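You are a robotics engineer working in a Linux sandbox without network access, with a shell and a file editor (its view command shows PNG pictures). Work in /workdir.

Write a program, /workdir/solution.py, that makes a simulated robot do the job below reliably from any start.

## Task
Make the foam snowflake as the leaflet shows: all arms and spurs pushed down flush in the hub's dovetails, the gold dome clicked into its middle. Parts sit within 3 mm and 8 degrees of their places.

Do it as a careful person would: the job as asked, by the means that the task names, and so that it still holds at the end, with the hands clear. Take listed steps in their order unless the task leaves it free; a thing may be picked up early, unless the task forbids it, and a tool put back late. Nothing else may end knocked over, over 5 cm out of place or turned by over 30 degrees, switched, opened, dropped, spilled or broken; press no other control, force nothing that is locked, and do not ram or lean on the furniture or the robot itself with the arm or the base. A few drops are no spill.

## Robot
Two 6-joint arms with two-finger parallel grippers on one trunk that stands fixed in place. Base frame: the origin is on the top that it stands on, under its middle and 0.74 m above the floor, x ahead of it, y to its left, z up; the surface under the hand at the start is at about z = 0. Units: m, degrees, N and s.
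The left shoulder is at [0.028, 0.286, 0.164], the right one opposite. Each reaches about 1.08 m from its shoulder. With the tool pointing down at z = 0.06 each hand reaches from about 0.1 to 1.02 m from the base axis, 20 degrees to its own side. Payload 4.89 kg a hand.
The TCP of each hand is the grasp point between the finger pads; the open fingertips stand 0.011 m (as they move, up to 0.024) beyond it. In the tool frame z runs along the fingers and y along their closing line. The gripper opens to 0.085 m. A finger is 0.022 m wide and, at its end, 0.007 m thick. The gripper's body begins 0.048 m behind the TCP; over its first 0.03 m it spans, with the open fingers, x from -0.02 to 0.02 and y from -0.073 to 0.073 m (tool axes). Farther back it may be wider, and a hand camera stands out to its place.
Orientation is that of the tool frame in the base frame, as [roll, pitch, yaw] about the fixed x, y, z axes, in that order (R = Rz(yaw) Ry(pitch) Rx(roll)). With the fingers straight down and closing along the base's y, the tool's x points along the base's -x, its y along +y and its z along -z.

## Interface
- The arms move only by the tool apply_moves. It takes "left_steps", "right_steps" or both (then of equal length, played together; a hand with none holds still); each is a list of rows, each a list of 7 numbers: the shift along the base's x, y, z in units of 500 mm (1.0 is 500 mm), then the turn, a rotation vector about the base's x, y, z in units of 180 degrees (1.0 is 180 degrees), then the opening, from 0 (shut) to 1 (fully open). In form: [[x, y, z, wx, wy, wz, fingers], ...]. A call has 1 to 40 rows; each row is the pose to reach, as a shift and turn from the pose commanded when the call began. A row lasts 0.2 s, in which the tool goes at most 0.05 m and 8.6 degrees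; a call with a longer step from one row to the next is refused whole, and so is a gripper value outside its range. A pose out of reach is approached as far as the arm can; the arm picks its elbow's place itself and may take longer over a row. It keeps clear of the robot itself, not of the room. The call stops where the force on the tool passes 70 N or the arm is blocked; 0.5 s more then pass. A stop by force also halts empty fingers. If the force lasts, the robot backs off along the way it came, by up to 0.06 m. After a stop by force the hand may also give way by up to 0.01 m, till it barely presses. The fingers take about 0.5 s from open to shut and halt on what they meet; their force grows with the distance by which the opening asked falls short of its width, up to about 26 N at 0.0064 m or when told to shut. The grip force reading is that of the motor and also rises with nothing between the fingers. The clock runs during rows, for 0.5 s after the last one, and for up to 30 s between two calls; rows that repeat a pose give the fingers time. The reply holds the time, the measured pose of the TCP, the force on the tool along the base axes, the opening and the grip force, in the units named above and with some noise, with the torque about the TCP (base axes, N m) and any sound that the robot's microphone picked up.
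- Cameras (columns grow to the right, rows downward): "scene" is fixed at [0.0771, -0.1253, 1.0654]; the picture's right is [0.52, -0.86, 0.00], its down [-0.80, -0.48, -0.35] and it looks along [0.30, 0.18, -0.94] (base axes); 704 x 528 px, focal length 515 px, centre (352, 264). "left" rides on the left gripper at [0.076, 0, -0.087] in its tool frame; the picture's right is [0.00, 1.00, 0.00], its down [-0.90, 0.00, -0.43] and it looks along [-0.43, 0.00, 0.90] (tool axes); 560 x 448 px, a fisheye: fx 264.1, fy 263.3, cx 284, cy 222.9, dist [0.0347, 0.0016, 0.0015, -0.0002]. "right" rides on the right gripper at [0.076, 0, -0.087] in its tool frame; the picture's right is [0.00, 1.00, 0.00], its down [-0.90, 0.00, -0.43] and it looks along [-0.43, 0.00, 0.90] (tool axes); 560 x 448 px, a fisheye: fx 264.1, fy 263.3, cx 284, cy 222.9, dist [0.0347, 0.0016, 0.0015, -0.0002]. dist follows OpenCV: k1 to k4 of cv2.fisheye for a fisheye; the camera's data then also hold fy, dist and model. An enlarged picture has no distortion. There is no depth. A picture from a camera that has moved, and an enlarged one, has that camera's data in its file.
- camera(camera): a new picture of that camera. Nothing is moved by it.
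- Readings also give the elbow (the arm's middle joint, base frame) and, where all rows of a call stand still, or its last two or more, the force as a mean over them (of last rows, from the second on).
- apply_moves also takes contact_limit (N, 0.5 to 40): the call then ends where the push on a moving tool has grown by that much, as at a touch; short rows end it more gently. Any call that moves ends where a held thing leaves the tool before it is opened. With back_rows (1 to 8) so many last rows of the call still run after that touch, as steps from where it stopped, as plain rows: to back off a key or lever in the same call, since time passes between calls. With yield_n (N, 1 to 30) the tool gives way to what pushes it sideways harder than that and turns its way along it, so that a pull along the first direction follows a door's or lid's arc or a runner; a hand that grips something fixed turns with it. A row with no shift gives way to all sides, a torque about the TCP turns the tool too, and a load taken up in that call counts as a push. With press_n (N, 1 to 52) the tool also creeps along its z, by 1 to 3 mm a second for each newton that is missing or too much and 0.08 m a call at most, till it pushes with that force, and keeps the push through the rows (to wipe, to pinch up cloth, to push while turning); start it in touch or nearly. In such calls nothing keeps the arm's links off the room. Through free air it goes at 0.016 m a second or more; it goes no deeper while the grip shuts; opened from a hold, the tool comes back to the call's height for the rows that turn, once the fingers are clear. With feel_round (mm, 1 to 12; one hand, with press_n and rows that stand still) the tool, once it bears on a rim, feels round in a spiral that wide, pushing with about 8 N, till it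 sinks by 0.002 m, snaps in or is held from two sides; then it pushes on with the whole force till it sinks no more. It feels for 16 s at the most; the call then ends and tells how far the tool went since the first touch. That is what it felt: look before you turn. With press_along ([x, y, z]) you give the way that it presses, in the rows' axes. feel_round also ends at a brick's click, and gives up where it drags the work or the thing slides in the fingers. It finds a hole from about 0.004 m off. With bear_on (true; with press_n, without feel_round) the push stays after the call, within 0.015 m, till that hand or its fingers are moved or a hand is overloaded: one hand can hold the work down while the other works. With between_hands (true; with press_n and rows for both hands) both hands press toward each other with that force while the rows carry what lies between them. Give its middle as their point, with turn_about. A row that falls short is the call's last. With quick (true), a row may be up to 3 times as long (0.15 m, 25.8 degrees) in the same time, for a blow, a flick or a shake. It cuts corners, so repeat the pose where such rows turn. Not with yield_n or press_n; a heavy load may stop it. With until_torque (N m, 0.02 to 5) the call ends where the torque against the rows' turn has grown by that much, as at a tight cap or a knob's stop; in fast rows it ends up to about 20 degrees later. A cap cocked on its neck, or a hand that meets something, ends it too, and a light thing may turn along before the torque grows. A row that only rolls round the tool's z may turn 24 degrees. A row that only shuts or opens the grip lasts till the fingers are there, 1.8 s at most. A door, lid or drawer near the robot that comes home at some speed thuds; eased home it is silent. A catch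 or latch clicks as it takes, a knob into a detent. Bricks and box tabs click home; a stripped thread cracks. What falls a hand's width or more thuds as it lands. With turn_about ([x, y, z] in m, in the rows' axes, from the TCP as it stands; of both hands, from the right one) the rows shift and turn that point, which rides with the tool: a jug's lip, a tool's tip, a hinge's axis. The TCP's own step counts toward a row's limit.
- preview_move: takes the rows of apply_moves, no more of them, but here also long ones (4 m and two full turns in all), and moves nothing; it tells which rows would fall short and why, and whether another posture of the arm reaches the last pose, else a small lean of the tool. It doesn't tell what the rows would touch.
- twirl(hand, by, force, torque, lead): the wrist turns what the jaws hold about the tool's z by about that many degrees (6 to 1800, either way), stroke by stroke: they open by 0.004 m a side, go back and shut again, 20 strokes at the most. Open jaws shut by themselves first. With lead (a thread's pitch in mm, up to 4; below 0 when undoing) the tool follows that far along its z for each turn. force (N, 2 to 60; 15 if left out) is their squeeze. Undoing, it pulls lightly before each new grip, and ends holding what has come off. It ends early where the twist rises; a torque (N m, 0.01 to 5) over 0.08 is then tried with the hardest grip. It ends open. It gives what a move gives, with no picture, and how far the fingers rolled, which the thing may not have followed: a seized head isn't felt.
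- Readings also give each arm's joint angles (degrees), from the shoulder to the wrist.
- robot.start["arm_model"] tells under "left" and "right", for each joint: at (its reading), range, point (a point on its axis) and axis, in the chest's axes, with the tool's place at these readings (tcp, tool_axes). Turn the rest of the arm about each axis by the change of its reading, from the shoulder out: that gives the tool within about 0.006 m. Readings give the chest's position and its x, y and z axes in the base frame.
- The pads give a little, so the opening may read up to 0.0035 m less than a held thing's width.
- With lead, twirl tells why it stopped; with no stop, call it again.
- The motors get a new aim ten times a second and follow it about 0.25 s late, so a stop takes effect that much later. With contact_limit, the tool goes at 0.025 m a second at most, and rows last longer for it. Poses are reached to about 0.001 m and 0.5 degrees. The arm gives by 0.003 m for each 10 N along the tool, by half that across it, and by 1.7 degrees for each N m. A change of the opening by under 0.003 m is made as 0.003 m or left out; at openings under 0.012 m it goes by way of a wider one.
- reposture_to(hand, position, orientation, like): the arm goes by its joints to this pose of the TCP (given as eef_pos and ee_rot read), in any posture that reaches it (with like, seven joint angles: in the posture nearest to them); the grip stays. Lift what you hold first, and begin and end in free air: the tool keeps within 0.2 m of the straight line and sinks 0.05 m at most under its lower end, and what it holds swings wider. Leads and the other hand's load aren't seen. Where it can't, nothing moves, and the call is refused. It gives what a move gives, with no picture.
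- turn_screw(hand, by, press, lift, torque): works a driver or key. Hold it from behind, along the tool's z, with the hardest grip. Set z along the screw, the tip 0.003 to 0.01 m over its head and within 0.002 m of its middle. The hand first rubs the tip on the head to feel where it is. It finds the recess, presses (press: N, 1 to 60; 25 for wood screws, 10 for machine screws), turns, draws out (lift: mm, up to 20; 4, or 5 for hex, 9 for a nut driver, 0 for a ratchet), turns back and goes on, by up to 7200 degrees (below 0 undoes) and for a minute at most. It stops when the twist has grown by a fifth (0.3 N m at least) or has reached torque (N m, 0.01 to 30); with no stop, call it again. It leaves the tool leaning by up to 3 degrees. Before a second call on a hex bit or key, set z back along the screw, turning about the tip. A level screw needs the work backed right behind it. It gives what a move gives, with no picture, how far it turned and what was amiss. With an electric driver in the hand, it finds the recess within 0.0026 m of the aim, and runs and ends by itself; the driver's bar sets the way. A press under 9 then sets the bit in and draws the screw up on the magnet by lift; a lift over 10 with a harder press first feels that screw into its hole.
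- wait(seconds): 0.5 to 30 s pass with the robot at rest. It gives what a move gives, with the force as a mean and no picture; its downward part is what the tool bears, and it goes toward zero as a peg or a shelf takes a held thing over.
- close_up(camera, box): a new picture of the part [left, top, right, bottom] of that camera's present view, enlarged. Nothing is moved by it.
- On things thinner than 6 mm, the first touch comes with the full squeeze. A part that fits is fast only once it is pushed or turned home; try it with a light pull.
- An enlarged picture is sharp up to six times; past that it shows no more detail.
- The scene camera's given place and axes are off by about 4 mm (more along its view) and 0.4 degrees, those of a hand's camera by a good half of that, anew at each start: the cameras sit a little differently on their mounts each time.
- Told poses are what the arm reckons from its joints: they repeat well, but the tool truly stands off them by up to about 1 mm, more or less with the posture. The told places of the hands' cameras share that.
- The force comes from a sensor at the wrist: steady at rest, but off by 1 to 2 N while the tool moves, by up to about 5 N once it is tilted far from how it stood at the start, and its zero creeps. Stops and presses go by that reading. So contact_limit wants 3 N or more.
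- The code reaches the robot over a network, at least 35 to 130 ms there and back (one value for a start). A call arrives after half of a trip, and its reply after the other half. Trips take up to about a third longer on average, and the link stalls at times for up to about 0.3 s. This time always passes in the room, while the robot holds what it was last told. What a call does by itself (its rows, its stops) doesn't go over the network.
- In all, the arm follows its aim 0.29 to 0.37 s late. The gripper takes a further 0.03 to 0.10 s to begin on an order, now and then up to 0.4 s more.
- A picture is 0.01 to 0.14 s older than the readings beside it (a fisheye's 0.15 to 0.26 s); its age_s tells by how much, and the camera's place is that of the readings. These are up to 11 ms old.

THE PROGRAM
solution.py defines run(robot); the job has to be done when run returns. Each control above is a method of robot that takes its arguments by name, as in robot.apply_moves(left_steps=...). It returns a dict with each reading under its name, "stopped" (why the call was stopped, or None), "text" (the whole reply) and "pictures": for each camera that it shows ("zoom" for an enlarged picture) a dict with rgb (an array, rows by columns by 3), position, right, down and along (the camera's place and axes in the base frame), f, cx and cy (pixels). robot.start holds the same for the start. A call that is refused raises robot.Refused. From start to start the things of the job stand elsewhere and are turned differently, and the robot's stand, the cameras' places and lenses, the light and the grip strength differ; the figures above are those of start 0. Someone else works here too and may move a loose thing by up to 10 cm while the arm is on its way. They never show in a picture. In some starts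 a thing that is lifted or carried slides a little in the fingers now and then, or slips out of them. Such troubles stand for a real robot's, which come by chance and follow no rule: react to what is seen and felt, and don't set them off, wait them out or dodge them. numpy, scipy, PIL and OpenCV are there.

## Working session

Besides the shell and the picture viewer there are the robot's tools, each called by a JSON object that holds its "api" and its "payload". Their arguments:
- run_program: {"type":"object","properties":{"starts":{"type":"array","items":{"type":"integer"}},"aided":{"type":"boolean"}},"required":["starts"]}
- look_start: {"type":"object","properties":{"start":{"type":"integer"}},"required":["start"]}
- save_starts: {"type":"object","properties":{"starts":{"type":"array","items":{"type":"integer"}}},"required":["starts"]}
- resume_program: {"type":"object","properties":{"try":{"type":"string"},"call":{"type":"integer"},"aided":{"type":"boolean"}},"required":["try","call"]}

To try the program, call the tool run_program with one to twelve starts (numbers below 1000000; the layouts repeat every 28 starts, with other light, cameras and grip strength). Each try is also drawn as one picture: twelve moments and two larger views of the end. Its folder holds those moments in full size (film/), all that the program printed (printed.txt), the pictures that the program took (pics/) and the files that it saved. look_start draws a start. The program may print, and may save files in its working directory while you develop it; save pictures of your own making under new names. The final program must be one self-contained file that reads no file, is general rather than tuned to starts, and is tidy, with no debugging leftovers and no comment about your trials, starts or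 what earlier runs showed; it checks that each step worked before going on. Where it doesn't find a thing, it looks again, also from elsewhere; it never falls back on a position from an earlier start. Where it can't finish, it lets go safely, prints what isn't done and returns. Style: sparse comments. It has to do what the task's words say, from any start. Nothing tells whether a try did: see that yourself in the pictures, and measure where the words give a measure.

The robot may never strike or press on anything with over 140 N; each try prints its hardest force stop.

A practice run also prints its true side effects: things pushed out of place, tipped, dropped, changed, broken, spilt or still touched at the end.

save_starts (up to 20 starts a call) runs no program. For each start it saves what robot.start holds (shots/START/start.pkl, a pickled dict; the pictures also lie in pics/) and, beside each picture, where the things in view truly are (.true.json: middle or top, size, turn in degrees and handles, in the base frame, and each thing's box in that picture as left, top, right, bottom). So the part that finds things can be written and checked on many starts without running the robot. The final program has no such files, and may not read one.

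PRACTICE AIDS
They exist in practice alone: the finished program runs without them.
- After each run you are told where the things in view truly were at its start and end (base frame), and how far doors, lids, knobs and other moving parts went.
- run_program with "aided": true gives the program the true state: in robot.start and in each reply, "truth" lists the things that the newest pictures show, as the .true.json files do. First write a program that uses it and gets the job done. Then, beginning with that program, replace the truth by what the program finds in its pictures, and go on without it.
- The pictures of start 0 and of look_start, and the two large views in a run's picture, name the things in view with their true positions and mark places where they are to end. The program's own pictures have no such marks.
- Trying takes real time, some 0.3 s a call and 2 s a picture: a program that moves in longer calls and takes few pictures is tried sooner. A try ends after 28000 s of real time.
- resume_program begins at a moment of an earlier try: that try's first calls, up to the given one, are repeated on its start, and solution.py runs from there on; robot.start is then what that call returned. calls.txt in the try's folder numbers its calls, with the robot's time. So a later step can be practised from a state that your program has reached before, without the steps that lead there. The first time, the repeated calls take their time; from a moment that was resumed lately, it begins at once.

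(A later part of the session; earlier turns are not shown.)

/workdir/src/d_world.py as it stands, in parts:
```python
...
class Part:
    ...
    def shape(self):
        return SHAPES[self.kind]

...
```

{"api": "run_program", "payload": {"starts": [504,505,506,507,508,509,510,511,512,513,514,515], "aided": false}}

```text
start 504: the program ran to its end; ended at 609 s after 418 calls; force stops 0; side effects: none; picture: runs/043_start504/film.png
truly, at the start (base frame, m): snowflake arm middle [0.284, 0.366, 0.022], turned -162.0 degrees; snowflake spur middle [0.186, 0.33, 0.01], turned -30.0 degrees; snowflake arm middle [0.252, -0.106, 0.022], turned -88.0 degrees; snowflake spur middle [0.474, -0.072, 0.022], turned -8.0 degrees; snowflake arm middle [0.211, 0.161, 0.019], turned 83.0 degrees; snowflake spur middle [0.171, 0.061, 0.01], turned -179.0 degrees; snowflake arm middle [0.263, -0.297, 0.022], turned 3.0 degrees; snowflake spur middle [0.387, -0.114, 0.022], turned -26.0 degrees; snowflake arm middle [0.401, 0.304, 0.022], turned 94.0 degrees; snowflake spur middle [0.414, 0.127, 0.022], turned 141.0 degrees; snowflake arm middle [0.392, -0.313, 0.022], turned 60.0 degrees; snowflake spur middle [0.371, -0.177, 0.022], turned -43.0 degrees; centre dome middle [0.511, -0.335, 0.028], turned -22.0 degrees; snowflake leaflet middle [0.636, -0.02, 0.145], turned -90.0 degrees; snowflake kit board middle [0.479, -0.02, 0.012], turned -90.0 degrees; snowflake hub middle [0.377, -0.02, 0.022], turned -90.0 degrees
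truly, at the end (base frame, m): snowflake arm middle [0.457, 0.027, 0.022], turned 30.0 degrees; snowflake spur middle [0.343, -0.08, 0.022], turned -120.0 degrees; snowflake arm middle [0.298, 0.026, 0.022], turned 150.0 degrees; snowflake spur middle [0.412, 0.04, 0.022], turned 60.0 degrees; snowflake arm middle [0.377, -0.113, 0.022], turned -90.0 degrees; snowflake spur middle [0.308, -0.02, 0.022], turned -179.0 degrees; snowflake arm middle [0.458, -0.066, 0.022], turned -30.0 degrees; snowflake spur middle [0.447, -0.02, 0.022], turned 0.0 degrees; snowflake arm middle [0.298, -0.066, 0.022], turned -150.0 degrees; snowflake spur middle [0.343, 0.04, 0.022], turned 120.0 degrees; snowflake arm middle [0.377, 0.073, 0.022], turned 90.0 degrees; snowflake spur middle [0.412, -0.08, 0.022], turned -60.0 degrees; centre dome middle [0.377, -0.02, 0.038], turned 8.0 degrees
The snowflake is complete.

start 505: the program ran to its end; ended at 637 s after 447 calls; force stops 0; side effects: none; picture: runs/043_start505/film.png
truly, at the start (base frame, m): snowflake arm middle [0.256, 0.307, 0.022], turned 9.0 degrees; snowflake spur middle [0.459, 0.194, 0.022], turned 164.0 degrees; snowflake arm middle [0.242, 0.061, 0.022], turned 70.0 degrees; snowflake spur middle [0.289, 0.167, 0.022], turned 11.0 degrees; snowflake arm middle [0.367, 0.381, 0.022], turned 85.0 degrees; snowflake spur middle [0.221, 0.165, 0.022], turned -31.0 degrees; snowflake arm middle [0.446, -0.202, 0.022], turned 152.0 degrees; snowflake spur middle [0.17, -0.14, 0.01], turned -173.0 degrees; snowflake arm middle [0.213, 0.431, 0.02], turned 90.0 degrees; snowflake spur middle [0.295, 0.465, 0.022], turned 173.0 degrees; snowflake arm middle [0.496, -0.299, 0.022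], turned -177.0 degrees; snowflake spur middle [0.251, -0.095, 0.022], turned -134.0 degrees; centre dome middle [0.511, -0.12, 0.029], turned -90.0 degrees; snowflake leaflet middle [0.636, 0.08, 0.145], turned -90.0 degrees; snowflake kit board middle [0.479, 0.08, 0.012], turned -90.0 degrees; snowflake hub middle [0.377, 0.08, 0.022], turned -90.0 degrees
truly, at the end (base frame, m): snowflake arm middle [0.297, 0.033, 0.022], turned -150.0 degrees; snowflake spur middle [0.343, 0.14, 0.022], turned 120.0 degrees; snowflake arm middle [0.377, 0.173, 0.022], turned 90.0 degrees; snowflake spur middle [0.446, 0.08, 0.022], turned 0.0 degrees; snowflake arm middle [0.457, 0.126, 0.022], turned 30.0 degrees; snowflake spur middle [0.412, 0.02, 0.022], turned -60.0 degrees; snowflake arm middle [0.297, 0.126, 0.022], turned 150.0 degrees; snowflake spur middle [0.308, 0.08, 0.022], turned 180.0 degrees; snowflake arm middle [0.457, 0.034, 0.022], turned -30.0 degrees; snowflake spur middle [0.412, 0.14, 0.022], turned 60.0 degrees; snowflake arm middle [0.377, -0.012, 0.022], turned -90.0 degrees; snowflake spur middle [0.343, 0.02, 0.022], turned -120.0 degrees; centre dome middle [0.377, 0.08, 0.038], turned -60.0 degrees
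The snowflake is complete.

start 506: the program ran to its end; ended at 633 s after 427 calls; force stops 0; side effects: none; picture: runs/043_start506/film.png
truly, at the start (base frame, m): snowflake arm middle [0.195, 0.173, 0.018], turned -3.0 degrees; snowflake spur middle [0.39, 0.187, 0.022], turned -165.0 degrees; snowflake arm middle [0.207, -0.256, 0.02], turned -153.0 degrees; snowflake spur middle [0.214, 0.038, 0.021], turned -28.0 degrees; snowflake arm middle [0.297, 0.476, 0.022], turned 11.0 degrees; snowflake spur middle [0.191, 0.403, 0.008], turned -118.0 degrees; snowflake arm middle [0.194, -0.142, 0.018], turned -178.0 degrees; snowflake spur middle [0.31, -0.152, 0.022], turned -101.0 degrees; snowflake arm middle [0.332, 0.367, 0.022], turned 52.0 degrees; snowflake spur middle [0.484, 0.046, 0.022], turned 159.0 degrees; snowflake arm middle [0.486, -0.228, 0.022], turned 101.0 degrees; snowflake spur middle [0.47, -0.064, 0.022], turned -30.0 degrees; centre dome middle [0.591, -0.181, 0.028], turned 12.0 degrees; snowflake leaflet middle [0.636, 0.08, 0.145], turned -90.0 degrees; snowflake kit board middle [0.479, 0.08, 0.012], turned -90.0 degrees; snowflake hub middle [0.377, 0.08, 0.022], turned -90.0 degrees
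truly, at the end (base frame, m): snowflake arm middle [0.458, 0.034, 0.022], turned -30.0 degrees; snowflake spur middle [0.308, 0.08, 0.022], turned -180.0 degrees; snowflake arm middle [0.377, -0.012, 0.022], turned -90.0 degrees; snowflake spur middle [0.412, 0.14, 0.022], turned 60.0 degrees; snowflake arm middle [0.297, 0.034, 0.022], turned -150.0 degrees; snowflake spur middle [0.446, 0.08, 0.022], turned 0.0 degrees; snowflake arm middle [0.297, 0.126, 0.022], turned 150.0 degrees; snowflake spur middle [0.342, 0.02, 0.022], turned -120.0 degrees; snowflake arm middle [0.457, 0.126, 0.022], turned 30.0 degrees; snowflake spur middle [0.342, 0.141, 0.022], turned 120.0 degrees; snowflake arm middle [0.378, 0.173, 0.022], turned 90.0 degrees; snowflake spur middle [0.412, 0.02, 0.022], turned -60.0 degrees; centre dome middle [0.377, 0.08, 0.038], turned 42.0 degrees
The snowflake is complete.

start 507: the program ran to its end; ended at 568 s after 388 calls; force stops 0; side effects: none; picture: runs/043_start507/film.png
truly, at the start (base frame, m): snowflake arm middle [0.186, 0.342, 0.017], turned 20.0 degrees; snowflake spur middle [0.275, -0.045, 0.022], turned 80.0 degrees; snowflake arm middle [0.282, -0.357, 0.022], turned 92.0 degrees; snowflake spur middle [0.179, -0.192, 0.01], turned -159.0 degrees; snowflake arm middle [0.227, 0.098, 0.022], turned -84.0 degrees; snowflake spur middle [0.329, 0.383, 0.022], turned -21.0 degrees; snowflake arm middle [0.361, -0.321, 0.022], turned -95.0 degrees; snowflake spur middle [0.507, -0.051, 0.022], turned -66.0 degrees; snowflake arm middle [0.471, 0.134, 0.022], turned -179.0 degrees; snowflake spur middle [0.477, -0.124, 0.022], turned 112.0 degrees; snowflake arm middle [0.324, -0.154,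 0.022], turned 16.0 degrees; snowflake spur middle [0.446, -0.342, 0.022], turned -147.0 degrees; centre dome middle [0.522, -0.316, 0.028], turned 177.0 degrees; snowflake leaflet middle [0.636, -0.02, 0.145], turned -90.0 degrees; snowflake kit board middle [0.479, -0.02, 0.012], turned -90.0 degrees; snowflake hub middle [0.377, -0.02, 0.022], turned -90.0 degrees
truly, at the end (base frame, m): snowflake arm middle [0.457, 0.026, 0.022], turned 30.0 degrees; snowflake spur middle [0.412, 0.04, 0.022], turned 60.0 degrees; snowflake arm middle [0.378, 0.072, 0.022], turned 90.0 degrees; snowflake spur middle [0.309, -0.02, 0.022], turned -180.0 degrees; snowflake arm middle [0.458, -0.066, 0.022], turned -30.0 degrees; snowflake spur middle [0.447, -0.02, 0.022], turned 0.0 degrees; snowflake arm middle [0.377, -0.112, 0.022], turned -90.0 degrees; snowflake spur middle [0.412, -0.08, 0.022], turned -60.0 degrees; snowflake arm middle [0.297, -0.066, 0.022], turned -150.0 degrees; snowflake spur middle [0.343, 0.04, 0.022], turned 120.0 degrees; snowflake arm middle [0.297, 0.026, 0.022], turned 150.0 degrees; snowflake spur middle [0.343, -0.08, 0.022], turned -120.0 degrees; centre dome middle [0.377, -0.02, 0.038], turned -153.0 degrees
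The snowflake is complete.

start 508: the program ran to its end; ended at 572 s after 398 calls; force stops 0; side effects: none; picture: runs/043_start508/film.png
truly, at the start (base frame, m): snowflake arm middle [0.255, 0.351, 0.022], turned 172.0 degrees; snowflake spur middle [0.281, 0.254, 0.022], turned -2.0 degrees; snowflake arm middle [0.241, 0.017, 0.022], turned -30.0 degrees; snowflake spur middle [0.394, -0.073, 0.022], turned 25.0 degrees; snowflake arm middle [0.51, 0.348, 0.022], turned 173.0 degrees; snowflake spur middle [0.434, 0.363, 0.022], turned 87.0 degrees; snowflake arm middle [0.198, -0.279, 0.016], turned -98.0 degrees; snowflake spur middle [0.322, -0.257, 0.022], turned -133.0 degrees; snowflake arm middle [0.424, 0.153, 0.022], turned 176.0 degrees; snowflake spur middle [0.27, 0.111, 0.022], turned 76.0 degrees; snowflake arm middle [0.398, -0.333, 0.022], turned -172.0 degrees; snowflake spur middle [0.291, -0.126, 0.022], turned -114.0 degrees; centre dome middle [0.549, -0.262, 0.028], turned 30.0 degrees; snowflake leaflet middle [0.636, 0.03, 0.145], turned -90.0 degrees; snowflake kit board middle [0.479, 0.03, 0.012], turned -90.0 degrees; snowflake hub middle [0.377, 0.03, 0.022], turned -90.0 degrees
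truly, at the end (base frame, m): snowflake arm middle [0.377, 0.122, 0.022], turned 90.0 degrees; snowflake spur middle [0.446, 0.03, 0.022], turned 0.0 degrees; snowflake arm middle [0.297, -0.016, 0.022], turned -150.0 degrees; snowflake spur middle [0.411, 0.09, 0.022], turned 60.0 degrees; snowflake arm middle [0.457, 0.076, 0.022], turned 30.0 degrees; snowflake spur middle [0.307, 0.03, 0.022], turned -180.0 degrees; snowflake arm middle [0.457, -0.016, 0.022], turned -30.0 degrees; snowflake spur middle [0.412, -0.03, 0.022], turned -60.0 degrees; snowflake arm middle [0.298, 0.076, 0.022], turned 150.0 degrees; snowflake spur middle [0.342, 0.09, 0.022], turned 119.0 degrees; snowflake arm middle [0.377, -0.063, 0.022], turned -90.0 degrees; snowflake spur middle [0.342, -0.03, 0.022], turned -120.0 degrees; centre dome middle [0.377, 0.03, 0.038], turned 60.0 degrees
The snowflake is complete.

start 509: the program ran to its end; ended at 552 s after 382 calls; force stops 0; side effects: none; picture: runs/043_start509/film.png
truly, at the start (base frame, m): snowflake arm middle [0.491, 0.333, 0.022], turned 62.0 degrees; snowflake spur middle [0.242, 0.019, 0.022], turned 135.0 degrees; snowflake arm middle [0.193, -0.314, 0.018], turned -1.0 degrees; snowflake spur middle [0.218, -0.196, 0.022], turned -173.0 degrees; snowflake arm middle [0.214, 0.157, 0.021], turned -95.0 degrees; snowflake spur middle [0.463, 0.099, 0.022], turned 154.0 degrees; snowflake arm middle [0.366, -0.389, 0.022], turned -71.0 degrees; snowflake spur middle [0.486, -0.07, 0.022], turned 59.0 degrees; snowflake arm middle [0.37, 0.203, 0.022], turned 113.0 degrees; snowflake spur middle [0.374, 0.063, 0.022], turned 180.0 degrees; snowflake arm middle [0.498, -0.367, 0.022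], turned 63.0 degrees; snowflake spur middle [0.486, -0.149, 0.022], turned -60.0 degrees; centre dome middle [0.511, -0.22, 0.029], turned -90.0 degrees; snowflake leaflet middle [0.636, -0.02, 0.145], turned -90.0 degrees; snowflake kit board middle [0.479, -0.02, 0.012], turned -90.0 degrees; snowflake hub middle [0.377, -0.02, 0.022], turned -90.0 degrees
truly, at the end (base frame, m): snowflake arm middle [0.457, 0.026, 0.022], turned 30.0 degrees; snowflake spur middle [0.446, -0.02, 0.022], turned 1.0 degrees; snowflake arm middle [0.377, -0.113, 0.022], turned -90.0 degrees; snowflake spur middle [0.343, 0.04, 0.022], turned 120.0 degrees; snowflake arm middle [0.377, 0.072, 0.022], turned 90.0 degrees; snowflake spur middle [0.343, -0.08, 0.022], turned -120.0 degrees; snowflake arm middle [0.457, -0.066, 0.022], turned -30.0 degrees; snowflake spur middle [0.411, 0.04, 0.022], turned 60.0 degrees; snowflake arm middle [0.297, -0.066, 0.022], turned -150.0 degrees; snowflake spur middle [0.308, -0.02, 0.022], turned -180.0 degrees; snowflake arm middle [0.297, 0.026, 0.022], turned 150.0 degrees; snowflake spur middle [0.412, -0.08, 0.022], turned -60.0 degrees; centre dome middle [0.377, -0.02, 0.038], turned -60.0 degrees
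The snowflake is complete.

start 510: the program ran to its end; ended at 688 s after 471 calls; force stops 0; side effects: none; picture: runs/043_start510/film.png
truly, at the start (base frame, m): snowflake arm middle [0.252, 0.303, 0.022], turned 115.0 degrees; snowflake spur middle [0.19, 0.097, 0.01], turned 133.0 degrees; snowflake arm middle [0.195, -0.267, 0.017], turned -126.0 degrees; snowflake spur middle [0.201, -0.117, 0.01], turned -53.0 degrees; snowflake arm middle [0.485, 0.203, 0.022], turned -89.0 degrees; snowflake spur middle [0.178, 0.018, 0.01], turned 173.0 degrees; snowflake arm middle [0.396, -0.055, 0.022], turned -154.0 degrees; snowflake spur middle [0.252, -0.064, 0.022], turned -16.0 degrees; snowflake arm middle [0.469, 0.46, 0.022], turned 65.0 degrees; snowflake spur middle [0.334, 0.439, 0.022], turned -111.0 degrees; snowflake arm middle [0.407, -0.195, 0.022], turned -106.0 degrees; snowflake spur middle [0.178, -0.05, 0.01], turned 0.0 degrees; centre dome middle [0.473, -0.323, 0.028], turned -11.0 degrees; snowflake leaflet middle [0.636, 0.08, 0.145], turned -90.0 degrees; snowflake kit board middle [0.479, 0.08, 0.012], turned -90.0 degrees; snowflake hub middle [0.377, 0.08, 0.022], turned -90.0 degrees
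truly, at the end (base frame, m): snowflake arm middle [0.457, 0.034, 0.022], turned -30.0 degrees; snowflake spur middle [0.342, 0.14, 0.022], turned 120.0 degrees; snowflake arm middle [0.378, 0.172, 0.022], turned 90.0 degrees; snowflake spur middle [0.412, 0.14, 0.022], turned 60.0 degrees; snowflake arm middle [0.297, 0.033, 0.022], turned -150.0 degrees; snowflake spur middle [0.308, 0.08, 0.022], turned -179.0 degrees; snowflake arm middle [0.377, -0.012, 0.022], turned -90.0 degrees; snowflake spur middle [0.446, 0.08, 0.022], turned 0.0 degrees; snowflake arm middle [0.458, 0.127, 0.022], turned 30.0 degrees; snowflake spur middle [0.343, 0.019, 0.022], turned -120.0 degrees; snowflake arm middle [0.297, 0.127, 0.022], turned 150.0 degrees; snowflake spur middle [0.412, 0.02, 0.022], turned -60.0 degrees; centre dome middle [0.377, 0.08, 0.038], turned 49.0 degrees
Looking again: the spur is not between the fingers.
The snowflake is complete.

start 511: the program ran to its end; ended at 522 s after 362 calls; force stops 0; side effects: none; picture: runs/043_start511/film.png
truly, at the start (base frame, m): snowflake arm middle [0.234, 0.362, 0.022], turned -38.0 degrees; snowflake spur middle [0.38, 0.213, 0.022], turned 177.0 degrees; snowflake arm middle [0.313, -0.181, 0.022], turned -109.0 degrees; snowflake spur middle [0.342, 0.009, 0.022], turned 162.0 degrees; snowflake arm middle [0.219, 0.17, 0.022], turned 180.0 degrees; snowflake spur middle [0.376, 0.308, 0.022], turned 102.0 degrees; snowflake arm middle [0.22, -0.008, 0.023], turned 177.0 degrees; snowflake spur middle [0.42, -0.076, 0.022], turned 0.0 degrees; snowflake arm middle [0.409, 0.486, 0.022], turned 76.0 degrees; snowflake spur middle [0.501, 0.302, 0.022], turned -103.0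 degrees; snowflake arm middle [0.42, -0.153, 0.022], turned 98.0 degrees; snowflake spur middle [0.241, 0.091, 0.022], turned -174.0 degrees; centre dome middle [0.538, -0.186, 0.028], turned -60.0 degrees; snowflake leaflet middle [0.636, 0.13, 0.145], turned -90.0 degrees; snowflake kit board middle [0.479, 0.13, 0.012], turned -90.0 degrees; snowflake hub middle [0.377, 0.13, 0.022], turned -90.0 degrees
truly, at the end (base frame, m): snowflake arm middle [0.457, 0.084, 0.022], turned -30.0 degrees; snowflake spur middle [0.342, 0.19, 0.022], turned 120.0 degrees; snowflake arm middle [0.378, 0.038, 0.022], turned -90.0 degrees; snowflake spur middle [0.342, 0.07, 0.022], turned -120.0 degrees; snowflake arm middle [0.297, 0.083, 0.022], turned -150.0 degrees; snowflake spur middle [0.412, 0.07, 0.022], turned -60.0 degrees; snowflake arm middle [0.298, 0.176, 0.022], turned 150.0 degrees; snowflake spur middle [0.446, 0.13, 0.022], turned 0.0 degrees; snowflake arm middle [0.457, 0.176, 0.022], turned 30.0 degrees; snowflake spur middle [0.412, 0.19, 0.022], turned 60.0 degrees; snowflake arm middle [0.377, 0.222, 0.022], turned 90.0 degrees; snowflake spur middle [0.308, 0.13, 0.022], turned -180.0 degrees; centre dome middle [0.377, 0.13, 0.038], turned -30.0 degrees
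The snowflake is complete.

start 512: the program ran to its end; ended at 621 s after 405 calls; force stops 0; side effects: none; picture: runs/043_start512/film.png
truly, at the start (base frame, m): snowflake arm middle [0.423, 0.234, 0.022], turned 77.0 degrees; snowflake spur middle [0.452, 0.467, 0.022], turned 177.0 degrees; snowflake arm middle [0.199, -0.025, 0.016], turned -84.0 degrees; snowflake spur middle [0.275, -0.018, 0.022], turned -60.0 degrees; snowflake arm middle [0.288, 0.455, 0.022], turned 77.0 degrees; snowflake spur middle [0.347, 0.205, 0.022], turned -99.0 degrees; snowflake arm middle [0.246, 0.09, 0.022], turned 21.0 degrees; snowflake spur middle [0.366, -0.073, 0.022], turned 178.0 degrees; snowflake arm middle [0.462, 0.358, 0.022], turned -95.0 degrees; snowflake spur middle [0.248, 0.176, 0.022], turned 121.0 degrees; snowflake arm middle [0.183, -0.143, 0.016], turned 140.0 degrees; snowflake spur middle [0.181, -0.225, 0.01], turned -7.0 degrees; centre dome middle [0.538, -0.206, 0.028], turned 59.0 degrees; snowflake leaflet middle [0.636, 0.08, 0.145], turned -90.0 degrees; snowflake kit board middle [0.479, 0.08, 0.012], turned -90.0 degrees; snowflake hub middle [0.377, 0.08, 0.022], turned -90.0 degrees
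truly, at the end (base frame, m): snowflake arm middle [0.377, 0.172, 0.022], turned 90.0 degrees; snowflake spur middle [0.447, 0.08, 0.022], turned 0.0 degrees; snowflake arm middle [0.297, 0.126, 0.022], turned 150.0 degrees; snowflake spur middle [0.412, 0.019, 0.022], turned -60.0 degrees; snowflake arm middle [0.377, -0.012, 0.022], turned -90.0 degrees; snowflake spur middle [0.342, 0.02, 0.022], turned -120.0 degrees; snowflake arm middle [0.457, 0.126, 0.022], turned 30.0 degrees; snowflake spur middle [0.342, 0.14, 0.022], turned 120.0 degrees; snowflake arm middle [0.297, 0.034, 0.022], turned -150.0 degrees; snowflake spur middle [0.412, 0.14, 0.022], turned 60.0 degrees; snowflake arm middle [0.457, 0.034, 0.022], turned -30.0 degrees; snowflake spur middle [0.308, 0.08, 0.022], turned 180.0 degrees; centre dome middle [0.377, 0.08, 0.038], turned 89.0 degrees
The snowflake is complete.

start 513: the program ran to its end; ended at 779 s after 570 calls; force stops 0; side effects: none; picture: runs/043_start513/film.png
truly, at the start (base frame, m): snowflake arm middle [0.29, 0.361, 0.022], turned 97.0 degrees; snowflake spur middle [0.339, 0.149, 0.022], turned 68.0 degrees; snowflake arm middle [0.219, -0.107, 0.022], turned -80.0 degrees; snowflake spur middle [0.174, 0.081, 0.01], turned 117.0 degrees; snowflake arm middle [0.17, 0.256, 0.01], turned 65.0 degrees; snowflake spur middle [0.236, 0.013, 0.022], turned -98.0 degrees; snowflake arm middle [0.358, -0.142, 0.022], turned 154.0 degrees; snowflake spur middle [0.317, -0.282, 0.022], turned -80.0 degrees; snowflake arm middle [0.479, 0.323, 0.022], turned 170.0 degrees; snowflake spur middle [0.506, 0.082, 0.022], turned -119.0 degrees; snowflake arm middle [0.443, -0.316, 0.022],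 turned -31.0 degrees; snowflake spur middle [0.201, -0.297, 0.008], turned 94.0 degrees; centre dome middle [0.539, -0.331, 0.028], turned -99.0 degrees; snowflake leaflet middle [0.636, -0.02, 0.145], turned -90.0 degrees; snowflake kit board middle [0.479, -0.02, 0.012], turned -90.0 degrees; snowflake hub middle [0.377, -0.02, 0.022], turned -90.0 degrees
truly, at the end (base frame, m): snowflake arm middle [0.377, 0.073, 0.022], turned 90.0 degrees; snowflake spur middle [0.412, 0.04, 0.022], turned 60.0 degrees; snowflake arm middle [0.377, -0.113, 0.022], turned -90.0 degrees; snowflake spur middle [0.342, 0.039, 0.022], turned 120.0 degrees; snowflake arm middle [0.297, -0.066, 0.022], turned -150.0 degrees; snowflake spur middle [0.342, -0.081, 0.022], turned -120.0 degrees; snowflake arm middle [0.297, 0.026, 0.022], turned 150.0 degrees; snowflake spur middle [0.447, -0.02, 0.022], turned 0.0 degrees; snowflake arm middle [0.457, -0.066, 0.022], turned -30.0 degrees; snowflake spur middle [0.308, -0.02, 0.022], turned 180.0 degrees; snowflake arm middle [0.457, 0.026, 0.022], turned 30.0 degrees; snowflake spur middle [0.412, -0.08, 0.022], turned -60.0 degrees; centre dome middle [0.377, -0.02, 0.038], turned -70.0 degrees
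Looking again: the spur is not between the fingers.
Looking again: the spur has not gone into the hub.
The snowflake is complete.

start 514: the program ran to its end; ended at 603 s after 440 calls; force stops 0; side effects: none; picture: runs/043_start514/film.png
truly, at the start (base frame, m): snowflake arm middle [0.215, 0.362, 0.022], turned -63.0 degrees; snowflake spur middle [0.323, 0.159, 0.022], turned 175.0 degrees; snowflake arm middle [0.15, -0.072, 0.018], turned 131.0 degrees; snowflake spur middle [0.26, -0.026, 0.022], turned -28.0 degrees; snowflake arm middle [0.326, 0.365, 0.022], turned 121.0 degrees; snowflake spur middle [0.256, 0.189, 0.022], turned 35.0 degrees; snowflake arm middle [0.19, 0.055, 0.022], turned -92.0 degrees; snowflake spur middle [0.201, -0.311, 0.022], turned -15.0 degrees; snowflake arm middle [0.455, 0.446, 0.022], turned -174.0 degrees; snowflake spur middle [0.444, -0.039, 0.022], turned 95.0 degrees; snowflake arm middle [0.27, -0.221, 0.022], turned 105.0 degrees; snowflake spur middle [0.151, -0.219, 0.017], turned -24.0 degrees; centre dome middle [0.517, -0.223, 0.028], turned -147.0 degrees; snowflake leaflet middle [0.586, 0.08, 0.145], turned -90.0 degrees; snowflake kit board middle [0.429, 0.08, 0.012], turned -90.0 degrees; snowflake hub middle [0.327, 0.08, 0.022], turned -90.0 degrees
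truly, at the end (base frame, m): snowflake arm middle [0.407, 0.033, 0.022], turned -30.0 degrees; snowflake spur middle [0.396, 0.08, 0.022], turned 0.0 degrees; snowflake arm middle [0.247, 0.034, 0.022], turned -150.0 degrees; snowflake spur middle [0.362, 0.019, 0.022], turned -61.0 degrees; snowflake arm middle [0.328, 0.172, 0.022], turned 90.0 degrees; snowflake spur middle [0.293, 0.02, 0.022], turned -120.0 degrees; snowflake arm middle [0.327, -0.014, 0.022], turned -90.0 degrees; snowflake spur middle [0.292, 0.14, 0.022], turned 120.0 degrees; snowflake arm middle [0.408, 0.127, 0.022], turned 30.0 degrees; snowflake spur middle [0.257, 0.08, 0.022], turned 180.0 degrees; snowflake arm middle [0.247, 0.126, 0.022], turned 150.0 degrees; snowflake spur middle [0.362, 0.14, 0.022], turned 61.0 degrees; centre dome middle [0.327, 0.08, 0.038], turned -117.0 degrees
The snowflake is complete.

start 515: the program ran to its end; ended at 569 s after 387 calls; force stops 0; side effects: none; picture: runs/043_start515/film.png
truly, at the start (base frame, m): snowflake arm middle [0.223, 0.369, 0.022], turned 74.0 degrees; snowflake spur middle [0.264, 0.135, 0.022], turned 158.0 degrees; snowflake arm middle [0.249, -0.416, 0.022], turned 142.0 degrees; snowflake spur middle [0.492, -0.144, 0.022], turned -158.0 degrees; snowflake arm middle [0.362, 0.274, 0.022], turned -61.0 degrees; snowflake spur middle [0.386, 0.109, 0.022], turned 80.0 degrees; snowflake arm middle [0.389, -0.366, 0.022], turned 124.0 degrees; snowflake spur middle [0.29, -0.198, 0.022], turned -161.0 degrees; snowflake arm middle [0.483, 0.318, 0.022], turned 128.0 degrees; snowflake spur middle [0.207, 0.116, 0.01], turned -68.0 degrees; snowflake arm middle [0.502, -0.343, 0.022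], turned 101.0 degrees; snowflake spur middle [0.215, 0.026, 0.021], turned 18.0 degrees; centre dome middle [0.511, -0.22, 0.029], turned -90.0 degrees; snowflake leaflet middle [0.636, -0.02, 0.145], turned -90.0 degrees; snowflake kit board middle [0.479, -0.02, 0.012], turned -90.0 degrees; snowflake hub middle [0.377, -0.02, 0.022], turned -90.0 degrees
truly, at the end (base frame, m): snowflake arm middle [0.457, -0.067, 0.022], turned -30.0 degrees; snowflake spur middle [0.343, 0.04, 0.022], turned 120.0 degrees; snowflake arm middle [0.377, -0.113, 0.022], turned -90.0 degrees; snowflake spur middle [0.308, -0.02, 0.022], turned -180.0 degrees; snowflake arm middle [0.297, -0.067, 0.022], turned -150.0 degrees; snowflake spur middle [0.412, 0.04, 0.022], turned 60.0 degrees; snowflake arm middle [0.457, 0.026, 0.022], turned 30.0 degrees; snowflake spur middle [0.342, -0.08, 0.022], turned -120.0 degrees; snowflake arm middle [0.378, 0.072, 0.022], turned 90.0 degrees; snowflake spur middle [0.412, -0.08, 0.022], turned -60.0 degrees; snowflake arm middle [0.298, 0.026, 0.022], turned 150.0 degrees; snowflake spur middle [0.447, -0.02, 0.022], turned 0.0 degrees; centre dome middle [0.377, -0.02, 0.038], turned -60.0 degrees
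The snowflake is complete.
```

```bash
cd /workdir; ls runs/043_start513 runs/043_start513/film; ls runs/043_start513/pics | wc -l; cat runs/043_start513/printed.txt; sed -n 1,5p runs/043_start513/calls.txt | cut -c1-250
```

```text
runs/043_start513:
calls.txt
film
film.png
pics
printed.txt
solution.py

runs/043_start513/film:
00_0s.png
01_45s.png
02_67s.png
03_105s.png
04_146s.png
05_187s.png
06_262s.png
07_328s.png
08_452s.png
09_625s.png
10_698s.png
11_779s.png
414
Looking again: the spur is not between the fingers.
Looking again: the spur has not gone into the hub.
The snowflake is complete.
1 1.1 s wait
2 4.1 s apply_moves
3 4.2 s preview_move
4 6.9 s apply_moves
5 7.0 s camera
```

View /workdir/runs/043_start513/film.png

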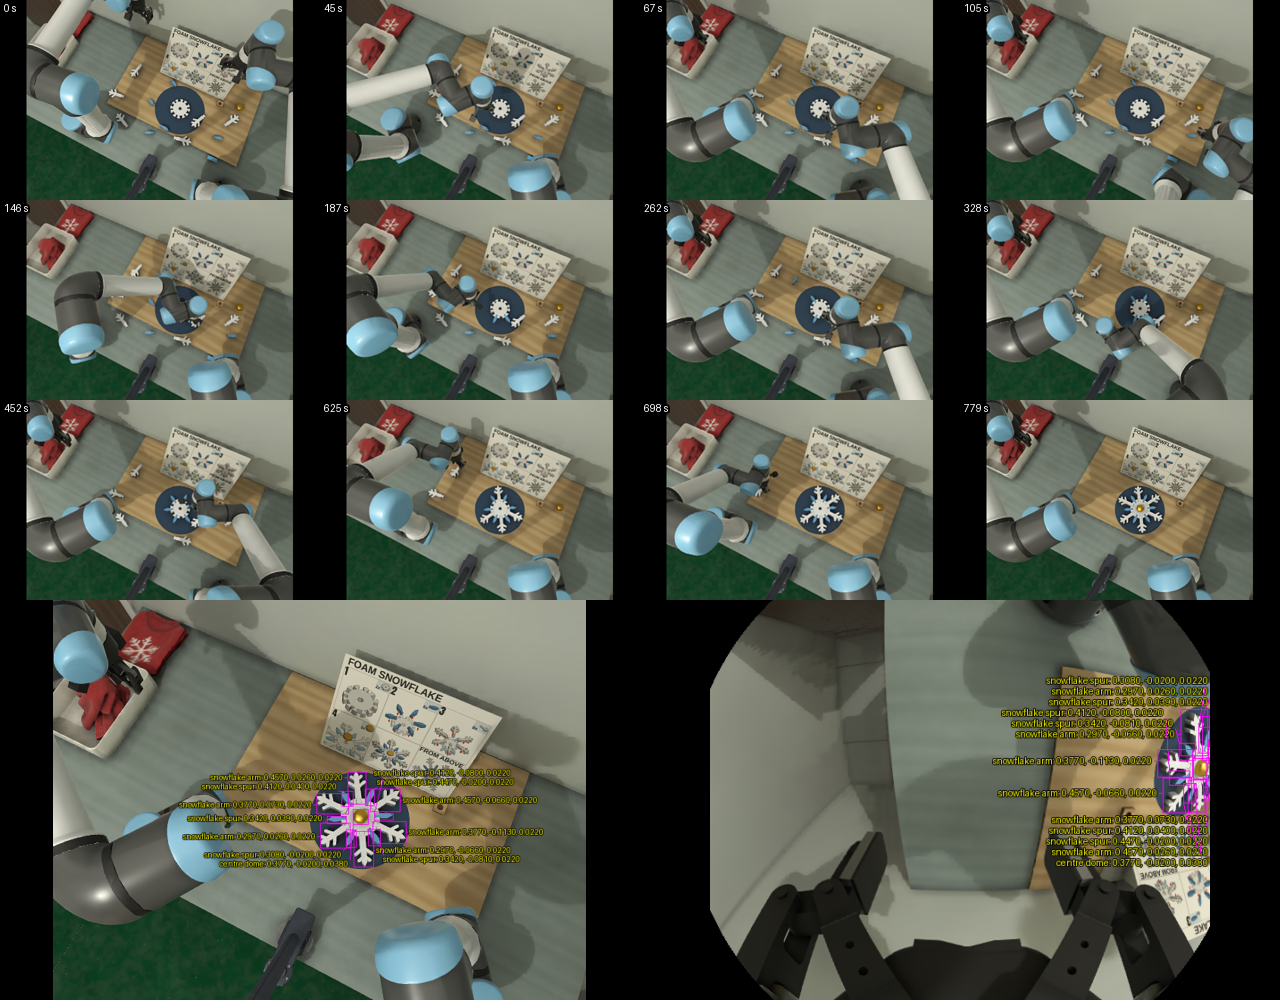

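```bash
cd /workdir/runs/043_start513; ls pics | grep png | tr '\n' ' ' | cut -c1-3500; echo; awk '{printf "%s:%s:%s ", $1,$2,substr($4,1,2)}' calls.txt | cut -c1-4200
```

```text
000_left.png 000_right.png 000_scene.png 006_right.png 007_zoom.png 010_right.png 011_zoom.png 015_zoom.png 020_zoom.png 025_left.png 026_zoom.png 031_zoom.png 034_left.png 035_zoom.png 036_zoom.png 038_zoom.png 039_zoom.png 040_zoom.png 041_zoom.png 042_zoom.png 043_zoom.png 044_zoom.png 045_zoom.png 046_zoom.png 047_zoom.png 048_zoom.png 050_zoom.png 051_zoom.png 052_zoom.png 053_zoom.png 054_zoom.png 058_left.png 059_zoom.png 062_left.png 068_right.png 069_zoom.png 070_zoom.png 074_zoom.png 084_right.png 085_zoom.png 088_right.png 089_zoom.png 090_zoom.png 091_zoom.png 092_zoom.png 093_zoom.png 095_zoom.png 096_zoom.png 097_zoom.png 098_zoom.png 099_zoom.png 100_zoom.png 101_zoom.png 102_zoom.png 103_zoom.png 104_zoom.png 105_zoom.png 106_zoom.png 108_zoom.png 109_zoom.png 110_zoom.png 111_zoom.png 112_zoom.png 113_zoom.png 114_zoom.png 115_zoom.png 119_right.png 122_right.png 123_zoom.png 129_left.png 130_zoom.png 131_zoom.png 132_zoom.png 133_zoom.png 136_zoom.png 146_zoom.png 148_zoom.png 152_zoom.png 156_zoom.png 160_zoom.png 169_zoom.png 171_zoom.png 175_zoom.png 179_zoom.png 184_zoom.png 193_zoom.png 195_zoom.png 199_zoom.png 203_zoom.png 208_zoom.png 217_zoom.png 219_zoom.png 222_zoom.png 236_right.png 237_zoom.png 238_zoom.png 239_zoom.png 240_zoom.png 243_right.png 244_zoom.png 245_zoom.png 246_zoom.png 247_zoom.png 248_zoom.png 249_zoom.png 250_zoom.png 251_zoom.png 252_zoom.png 253_zoom.png 254_zoom.png 255_zoom.png 256_zoom.png 257_zoom.png 258_zoom.png 259_zoom.png 261_zoom.png 262_zoom.png 263_zoom.png 264_zoom.png 265_zoom.png 266_zoom.png 269_right.png 270_zoom.png 273_right.png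 274_zoom.png 275_zoom.png 280_left.png 281_zoom.png 282_zoom.png 283_zoom.png 284_zoom.png 287_zoom.png 296_zoom.png 298_zoom.png 301_zoom.png 306_zoom.png 310_zoom.png 319_zoom.png 321_zoom.png 324_zoom.png 329_zoom.png 332_zoom.png 335_zoom.png 349_zoom.png 352_zoom.png 367_zoom.png 382_zoom.png 383_right.png 384_zoom.png 393_zoom.png 395_zoom.png 398_zoom.png 402_zoom.png 406_zoom.png 415_zoom.png 417_zoom.png 420_zoom.png 424_zoom.png 429_zoom.png 437_zoom.png 439_zoom.png 442_zoom.png 446_zoom.png 450_zoom.png 458_zoom.png 460_zoom.png 463_zoom.png 467_zoom.png 473_zoom.png 487_zoom.png 496_zoom.png 498_zoom.png 501_zoom.png 505_zoom.png 509_zoom.png 523_zoom.png 532_zoom.png 534_zoom.png 537_zoom.png 541_zoom.png 544_zoom.png 558_zoom.png 566_zoom.png 568_zoom.png 571_zoom.png 575_zoom.png 580_zoom.png 588_zoom.png 590_zoom.png 593_zoom.png 597_zoom.png 602_zoom.png 605_right.png 606_zoom.png 607_zoom.png 608_zoom.png 609_zoom.png 610_zoom.png 611_zoom.png 612_zoom.png 613_zoom.png 614_zoom.png 615_zoom.png 616_zoom.png 617_zoom.png 618_zoom.png 619_zoom.png 

1:1.1:wa 2:4.1:ap 3:4.2:pr 4:6.9:ap 5:7.0:ca 6:7.2:cl 7:7.5:pr 8:9.2:ap 9:9.2:ca 10:9.3:cl 11:10.2:pr 12:13.3:ap 13:13.3:cl 14:13.5:pr 15:16.4:ap 16:20.1:ap 17:20.2:cl 18:24.8:ap 19:24.9:pr 20:32.4:ap 21:32.5:ca 22:32.6:cl 23:32.7:pr 24:35.6:ap 25:39.4:ap 26:39.4:cl 27:39.5:pr 28:43.7:ap 29:43.7:ca 30:44.0:cl 31:44.5:cl 32:44.7:cl 33:45.0:cl 34:45.8:cl 35:46.2:cl 36:46.9:cl 37:47.2:cl 38:47.5:cl 39:47.9:cl 40:48.2:cl 41:48.5:cl 42:49.6:cl 43:49.9:cl 44:50.3:cl 45:50.7:cl 46:50.9:cl 47:51.5:cl 48:51.7:pr 49:55.0:ap 50:55.1:ca 51:55.3:cl 52:55.5:pr 53:57.9:ap 54:57.9:ca 55:61.5:ap 56:61.6:pr 57:67.4:ap 58:67.4:ca 59:67.6:cl 60:68.4:cl 61:68.6:pr 62:73.5:ap 63:73.6:cl 64:74.6:ap 65:76.7:ap 66:78.4:ap 67:80.2:ap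 68:81.9:ap 69:81.9:pr 70:86.9:ap 71:86.9:ca 72:87.0:cl 73:87.7:pr 74:89.8:ap 75:89.8:ca 76:90.1:cl 77:90.3:cl 78:91.1:cl 79:91.7:cl 80:92.1:cl 81:92.3:cl 82:92.6:cl 83:93.1:cl 84:93.8:cl 85:94.0:cl 86:94.3:cl 87:94.6:cl 88:95.0:cl 89:95.9:cl 90:96.5:cl 91:96.7:cl 92:97.3:cl 93:97.4:cl 94:97.8:cl 95:98.4:cl 96:98.7:cl 97:99.7:cl 98:100.3:cl 99:100.5:cl 100:101.1:cl 101:101.2:pr 102:104.8:ap 103:104.8:ca 104:105.0:pr 105:107.3:ap 106:107.3:ca 107:108.1:cl 108:111.6:ap 109:111.7:pr 110:117.6:ap 111:117.7:ca 112:117.9:cl 113:118.2:cl 114:119.2:cl 115:119.6:cl 116:119.8:pr 117:123.8:ap 118:123.8:cl 119:125.5:ap 120:127.8:ap 121:129.5:ap 122:129.6:pr 123:130.9:ap 124:133.2:ap 125:134.5:ap 126:134.6:cl 127:136.0:ap 128:136.0:cl 129:139.0:ap 130:141.3:ap 131:141.4:cl 132:143.1:ap 133:144.4:ap 134:146.2:ap 135:146.3:cl 136:146.4:pr 137:149.4:ap 138:149.4:cl 139:151.1:ap 140:153.4:ap 141:155.1:ap 142:155.2:pr 143:156.5:ap 144:159.6:ap 145:160.9:ap 146:161.0:cl 147:162.3:ap 148:162.4:cl 149:165.4:ap 150:167.7:ap 151:167.8:cl 152:169.5:ap 153:170.8:ap 154:172.6:ap 155:172.6:cl 156:172.8:pr 157:176.8:ap 158:181.5:ap 159:181.6:cl 160:182.6:ap 161:184.7:ap 162:186.6:ap 163:186.6:pr 164:188.0:ap 165:189.9:ap 166:191.3:ap 167:191.3:cl 168:192.8:ap 169:192.8:cl 170:195.8:ap 171:198.1:ap 172:198.2:cl 173:200.0:ap 174:201.3:ap 175:203.0:ap 176:203.1:cl 177:210.2:ap 178:210.3:pr 179:215.4:ap 180:215.5:cl 181:217.1:ap 182:219.4:ap 183:221.1:ap 184:221.2:pr 185:222.5:ap 186:225.9:ap 187:227.2:ap 188:227.2:cl 189:228.7:ap 190:228.7:cl 191:231.7:ap 192:234.0:ap 193:234.1:cl 194:235.9:ap 195:236.0:pr 196:239.2:ap 197:241.8:ap 198:242.8:ap 199:243.9:ap 200:245.6:ap 201:246.9:ap 202:248.7:ap 203:248.7:pr 204:251.9:ap 205:251.9:ca 206:252.0:cl 207:252.2:cl 208:252.4:cl 209:252.5:cl 210:252.9:pr 211:255.0:ap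 212:255.1:ca 213:255.3:cl 214:256.1:cl 215:256.7:cl 216:256.9:cl 217:257.3:cl 218:258.0:cl 219:258.3:cl 220:258.6:cl 221:258.9:cl 222:259.2:cl 223:259.9:cl 224:260.1:cl 225:260.7:cl 226:260.8:cl 227:261.1:cl 228:261.9:cl 229:262.6:cl 230:263.3:cl 231:263.6:cl 232:264.5:cl 233:264.7:cl 234:265.3:cl 235:265.4:pr 236:268.9:ap 237:268.9:ca 238:269.2:cl 239:269.9:pr 240:272.2:ap 241:272.3:ca 242:272.5:cl 243:274.0:cl 244:277.5:ap 245:277.6:pr 246:283.5:ap 247:283.6:ca 248:283.8:cl 249:284.2:cl 250:285.2:cl 251:285.5:cl 252:285.8:pr 253:288.6:ap 254:288.6:cl 255:289.6:ap 256:291.9:ap 257:293.6:ap 258:293.6:pr 259:295.0:ap 260:297.3:ap 261:298.6:ap 262:298.7:cl 263:300.1:ap 264:300.2:cl 265:303.2:ap 266:305.5:ap 267:305.6:cl 268:307.7:ap 269:309.1:ap 270:310.8:ap 271:310.8:cl 272:316.4:ap 273:316.6:pr 274:323.5:ap 275:323.6:cl 276:325.2:ap 277:327.5:ap 278:329.2:ap 279:329.3:pr 280:330.6:ap 281:333.1:ap 282:334.4:ap 283:334.5:cl 284:335.9:ap 285:335.9:cl 286:338.9:ap 287:341.2:ap 288:341.2:cl 289:343.0:ap 290:344.5:ap 291:346.3:ap 292:346.3:cl 293:347.1:pr 294:353.7:ap 295:353.8:cl 296:354.3:pr 297:356.6:ap 298:356.7:cl 299:357.6:ap 300:359.8:ap 301:361.7:ap 302:361.7:pr 303:363.1:ap 304:366.4:ap 305:369.9:ap 306:371.6:ap 307:373.0:ap 308:374.5:ap 309:376.3:pr 310:378.8:ap 311:378.9:cl 312:379.1:pr 313:382.9:ap 314:382.9:cl 315:383.9:ap 316:386.0:ap 317:387.7:ap 318:387.7:pr 319:389.1:ap 320:391.8:ap 321:395.3:ap 322:397.0:ap 323:398.4:ap 324:400.1:ap 325:401.8:pr 326:406.5:ap 327:406.6:cl 328:407.6:ap 329:409.7:ap 330:412.1:ap 331:412.1:pr 332:413.4:ap 333:420.0:ap 334:423.5:ap 335:425.2:ap 336:426.6:ap 337:428.1:ap 338:428.4:pr 339:433.8:ap 340:439.
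```

```bash
cd /workdir; python - <<'E'
import cv2,numpy as np
d='runs/043_start513/pics/'
ims=[]
for n in ('208_zoom','217_zoom','219_zoom','222_zoom','236_right','199_zoom'):
    im=cv2.imread(d+n+'.png'); s=460/max(im.shape[:2]); im=cv2.resize(im,None,fx=s,fy=s); o=np.zeros((460,460,3),np.uint8); o[:im.shape[0],:im.shape[1]]=im
    cv2.putText(o,n,(5,20),0,.7,(0,255,255),2); ims.append(o)
cv2.imwrite('pics/t513.png',np.vstack([np.hstack(ims[:3]),np.hstack(ims[3:])]))
E
cat runs/043_start513/pics/219_zoom.json; echo; cat runs/043_start513/pics/222_zoom.json
```

```text
{"position": [0.3745, -0.0215, 0.1484], "right": [-0.0025, 1.0, -0.0013], "down": [0.8989, 0.0029, 0.4383], "along": [0.4383, 0.0, -0.8988], "f": 583.5, "cx": 266.1, "cy": 312.9, "age_s": 0.235}
{"position": [0.3743, -0.0216, 0.1256], "right": [-0.0028, 1.0, -0.0012], "down": [0.899, 0.003, 0.438], "along": [0.438, 0.0001, -0.899], "f": 531.4, "cx": 266.6, "cy": 306.9, "age_s": 0.242}
```

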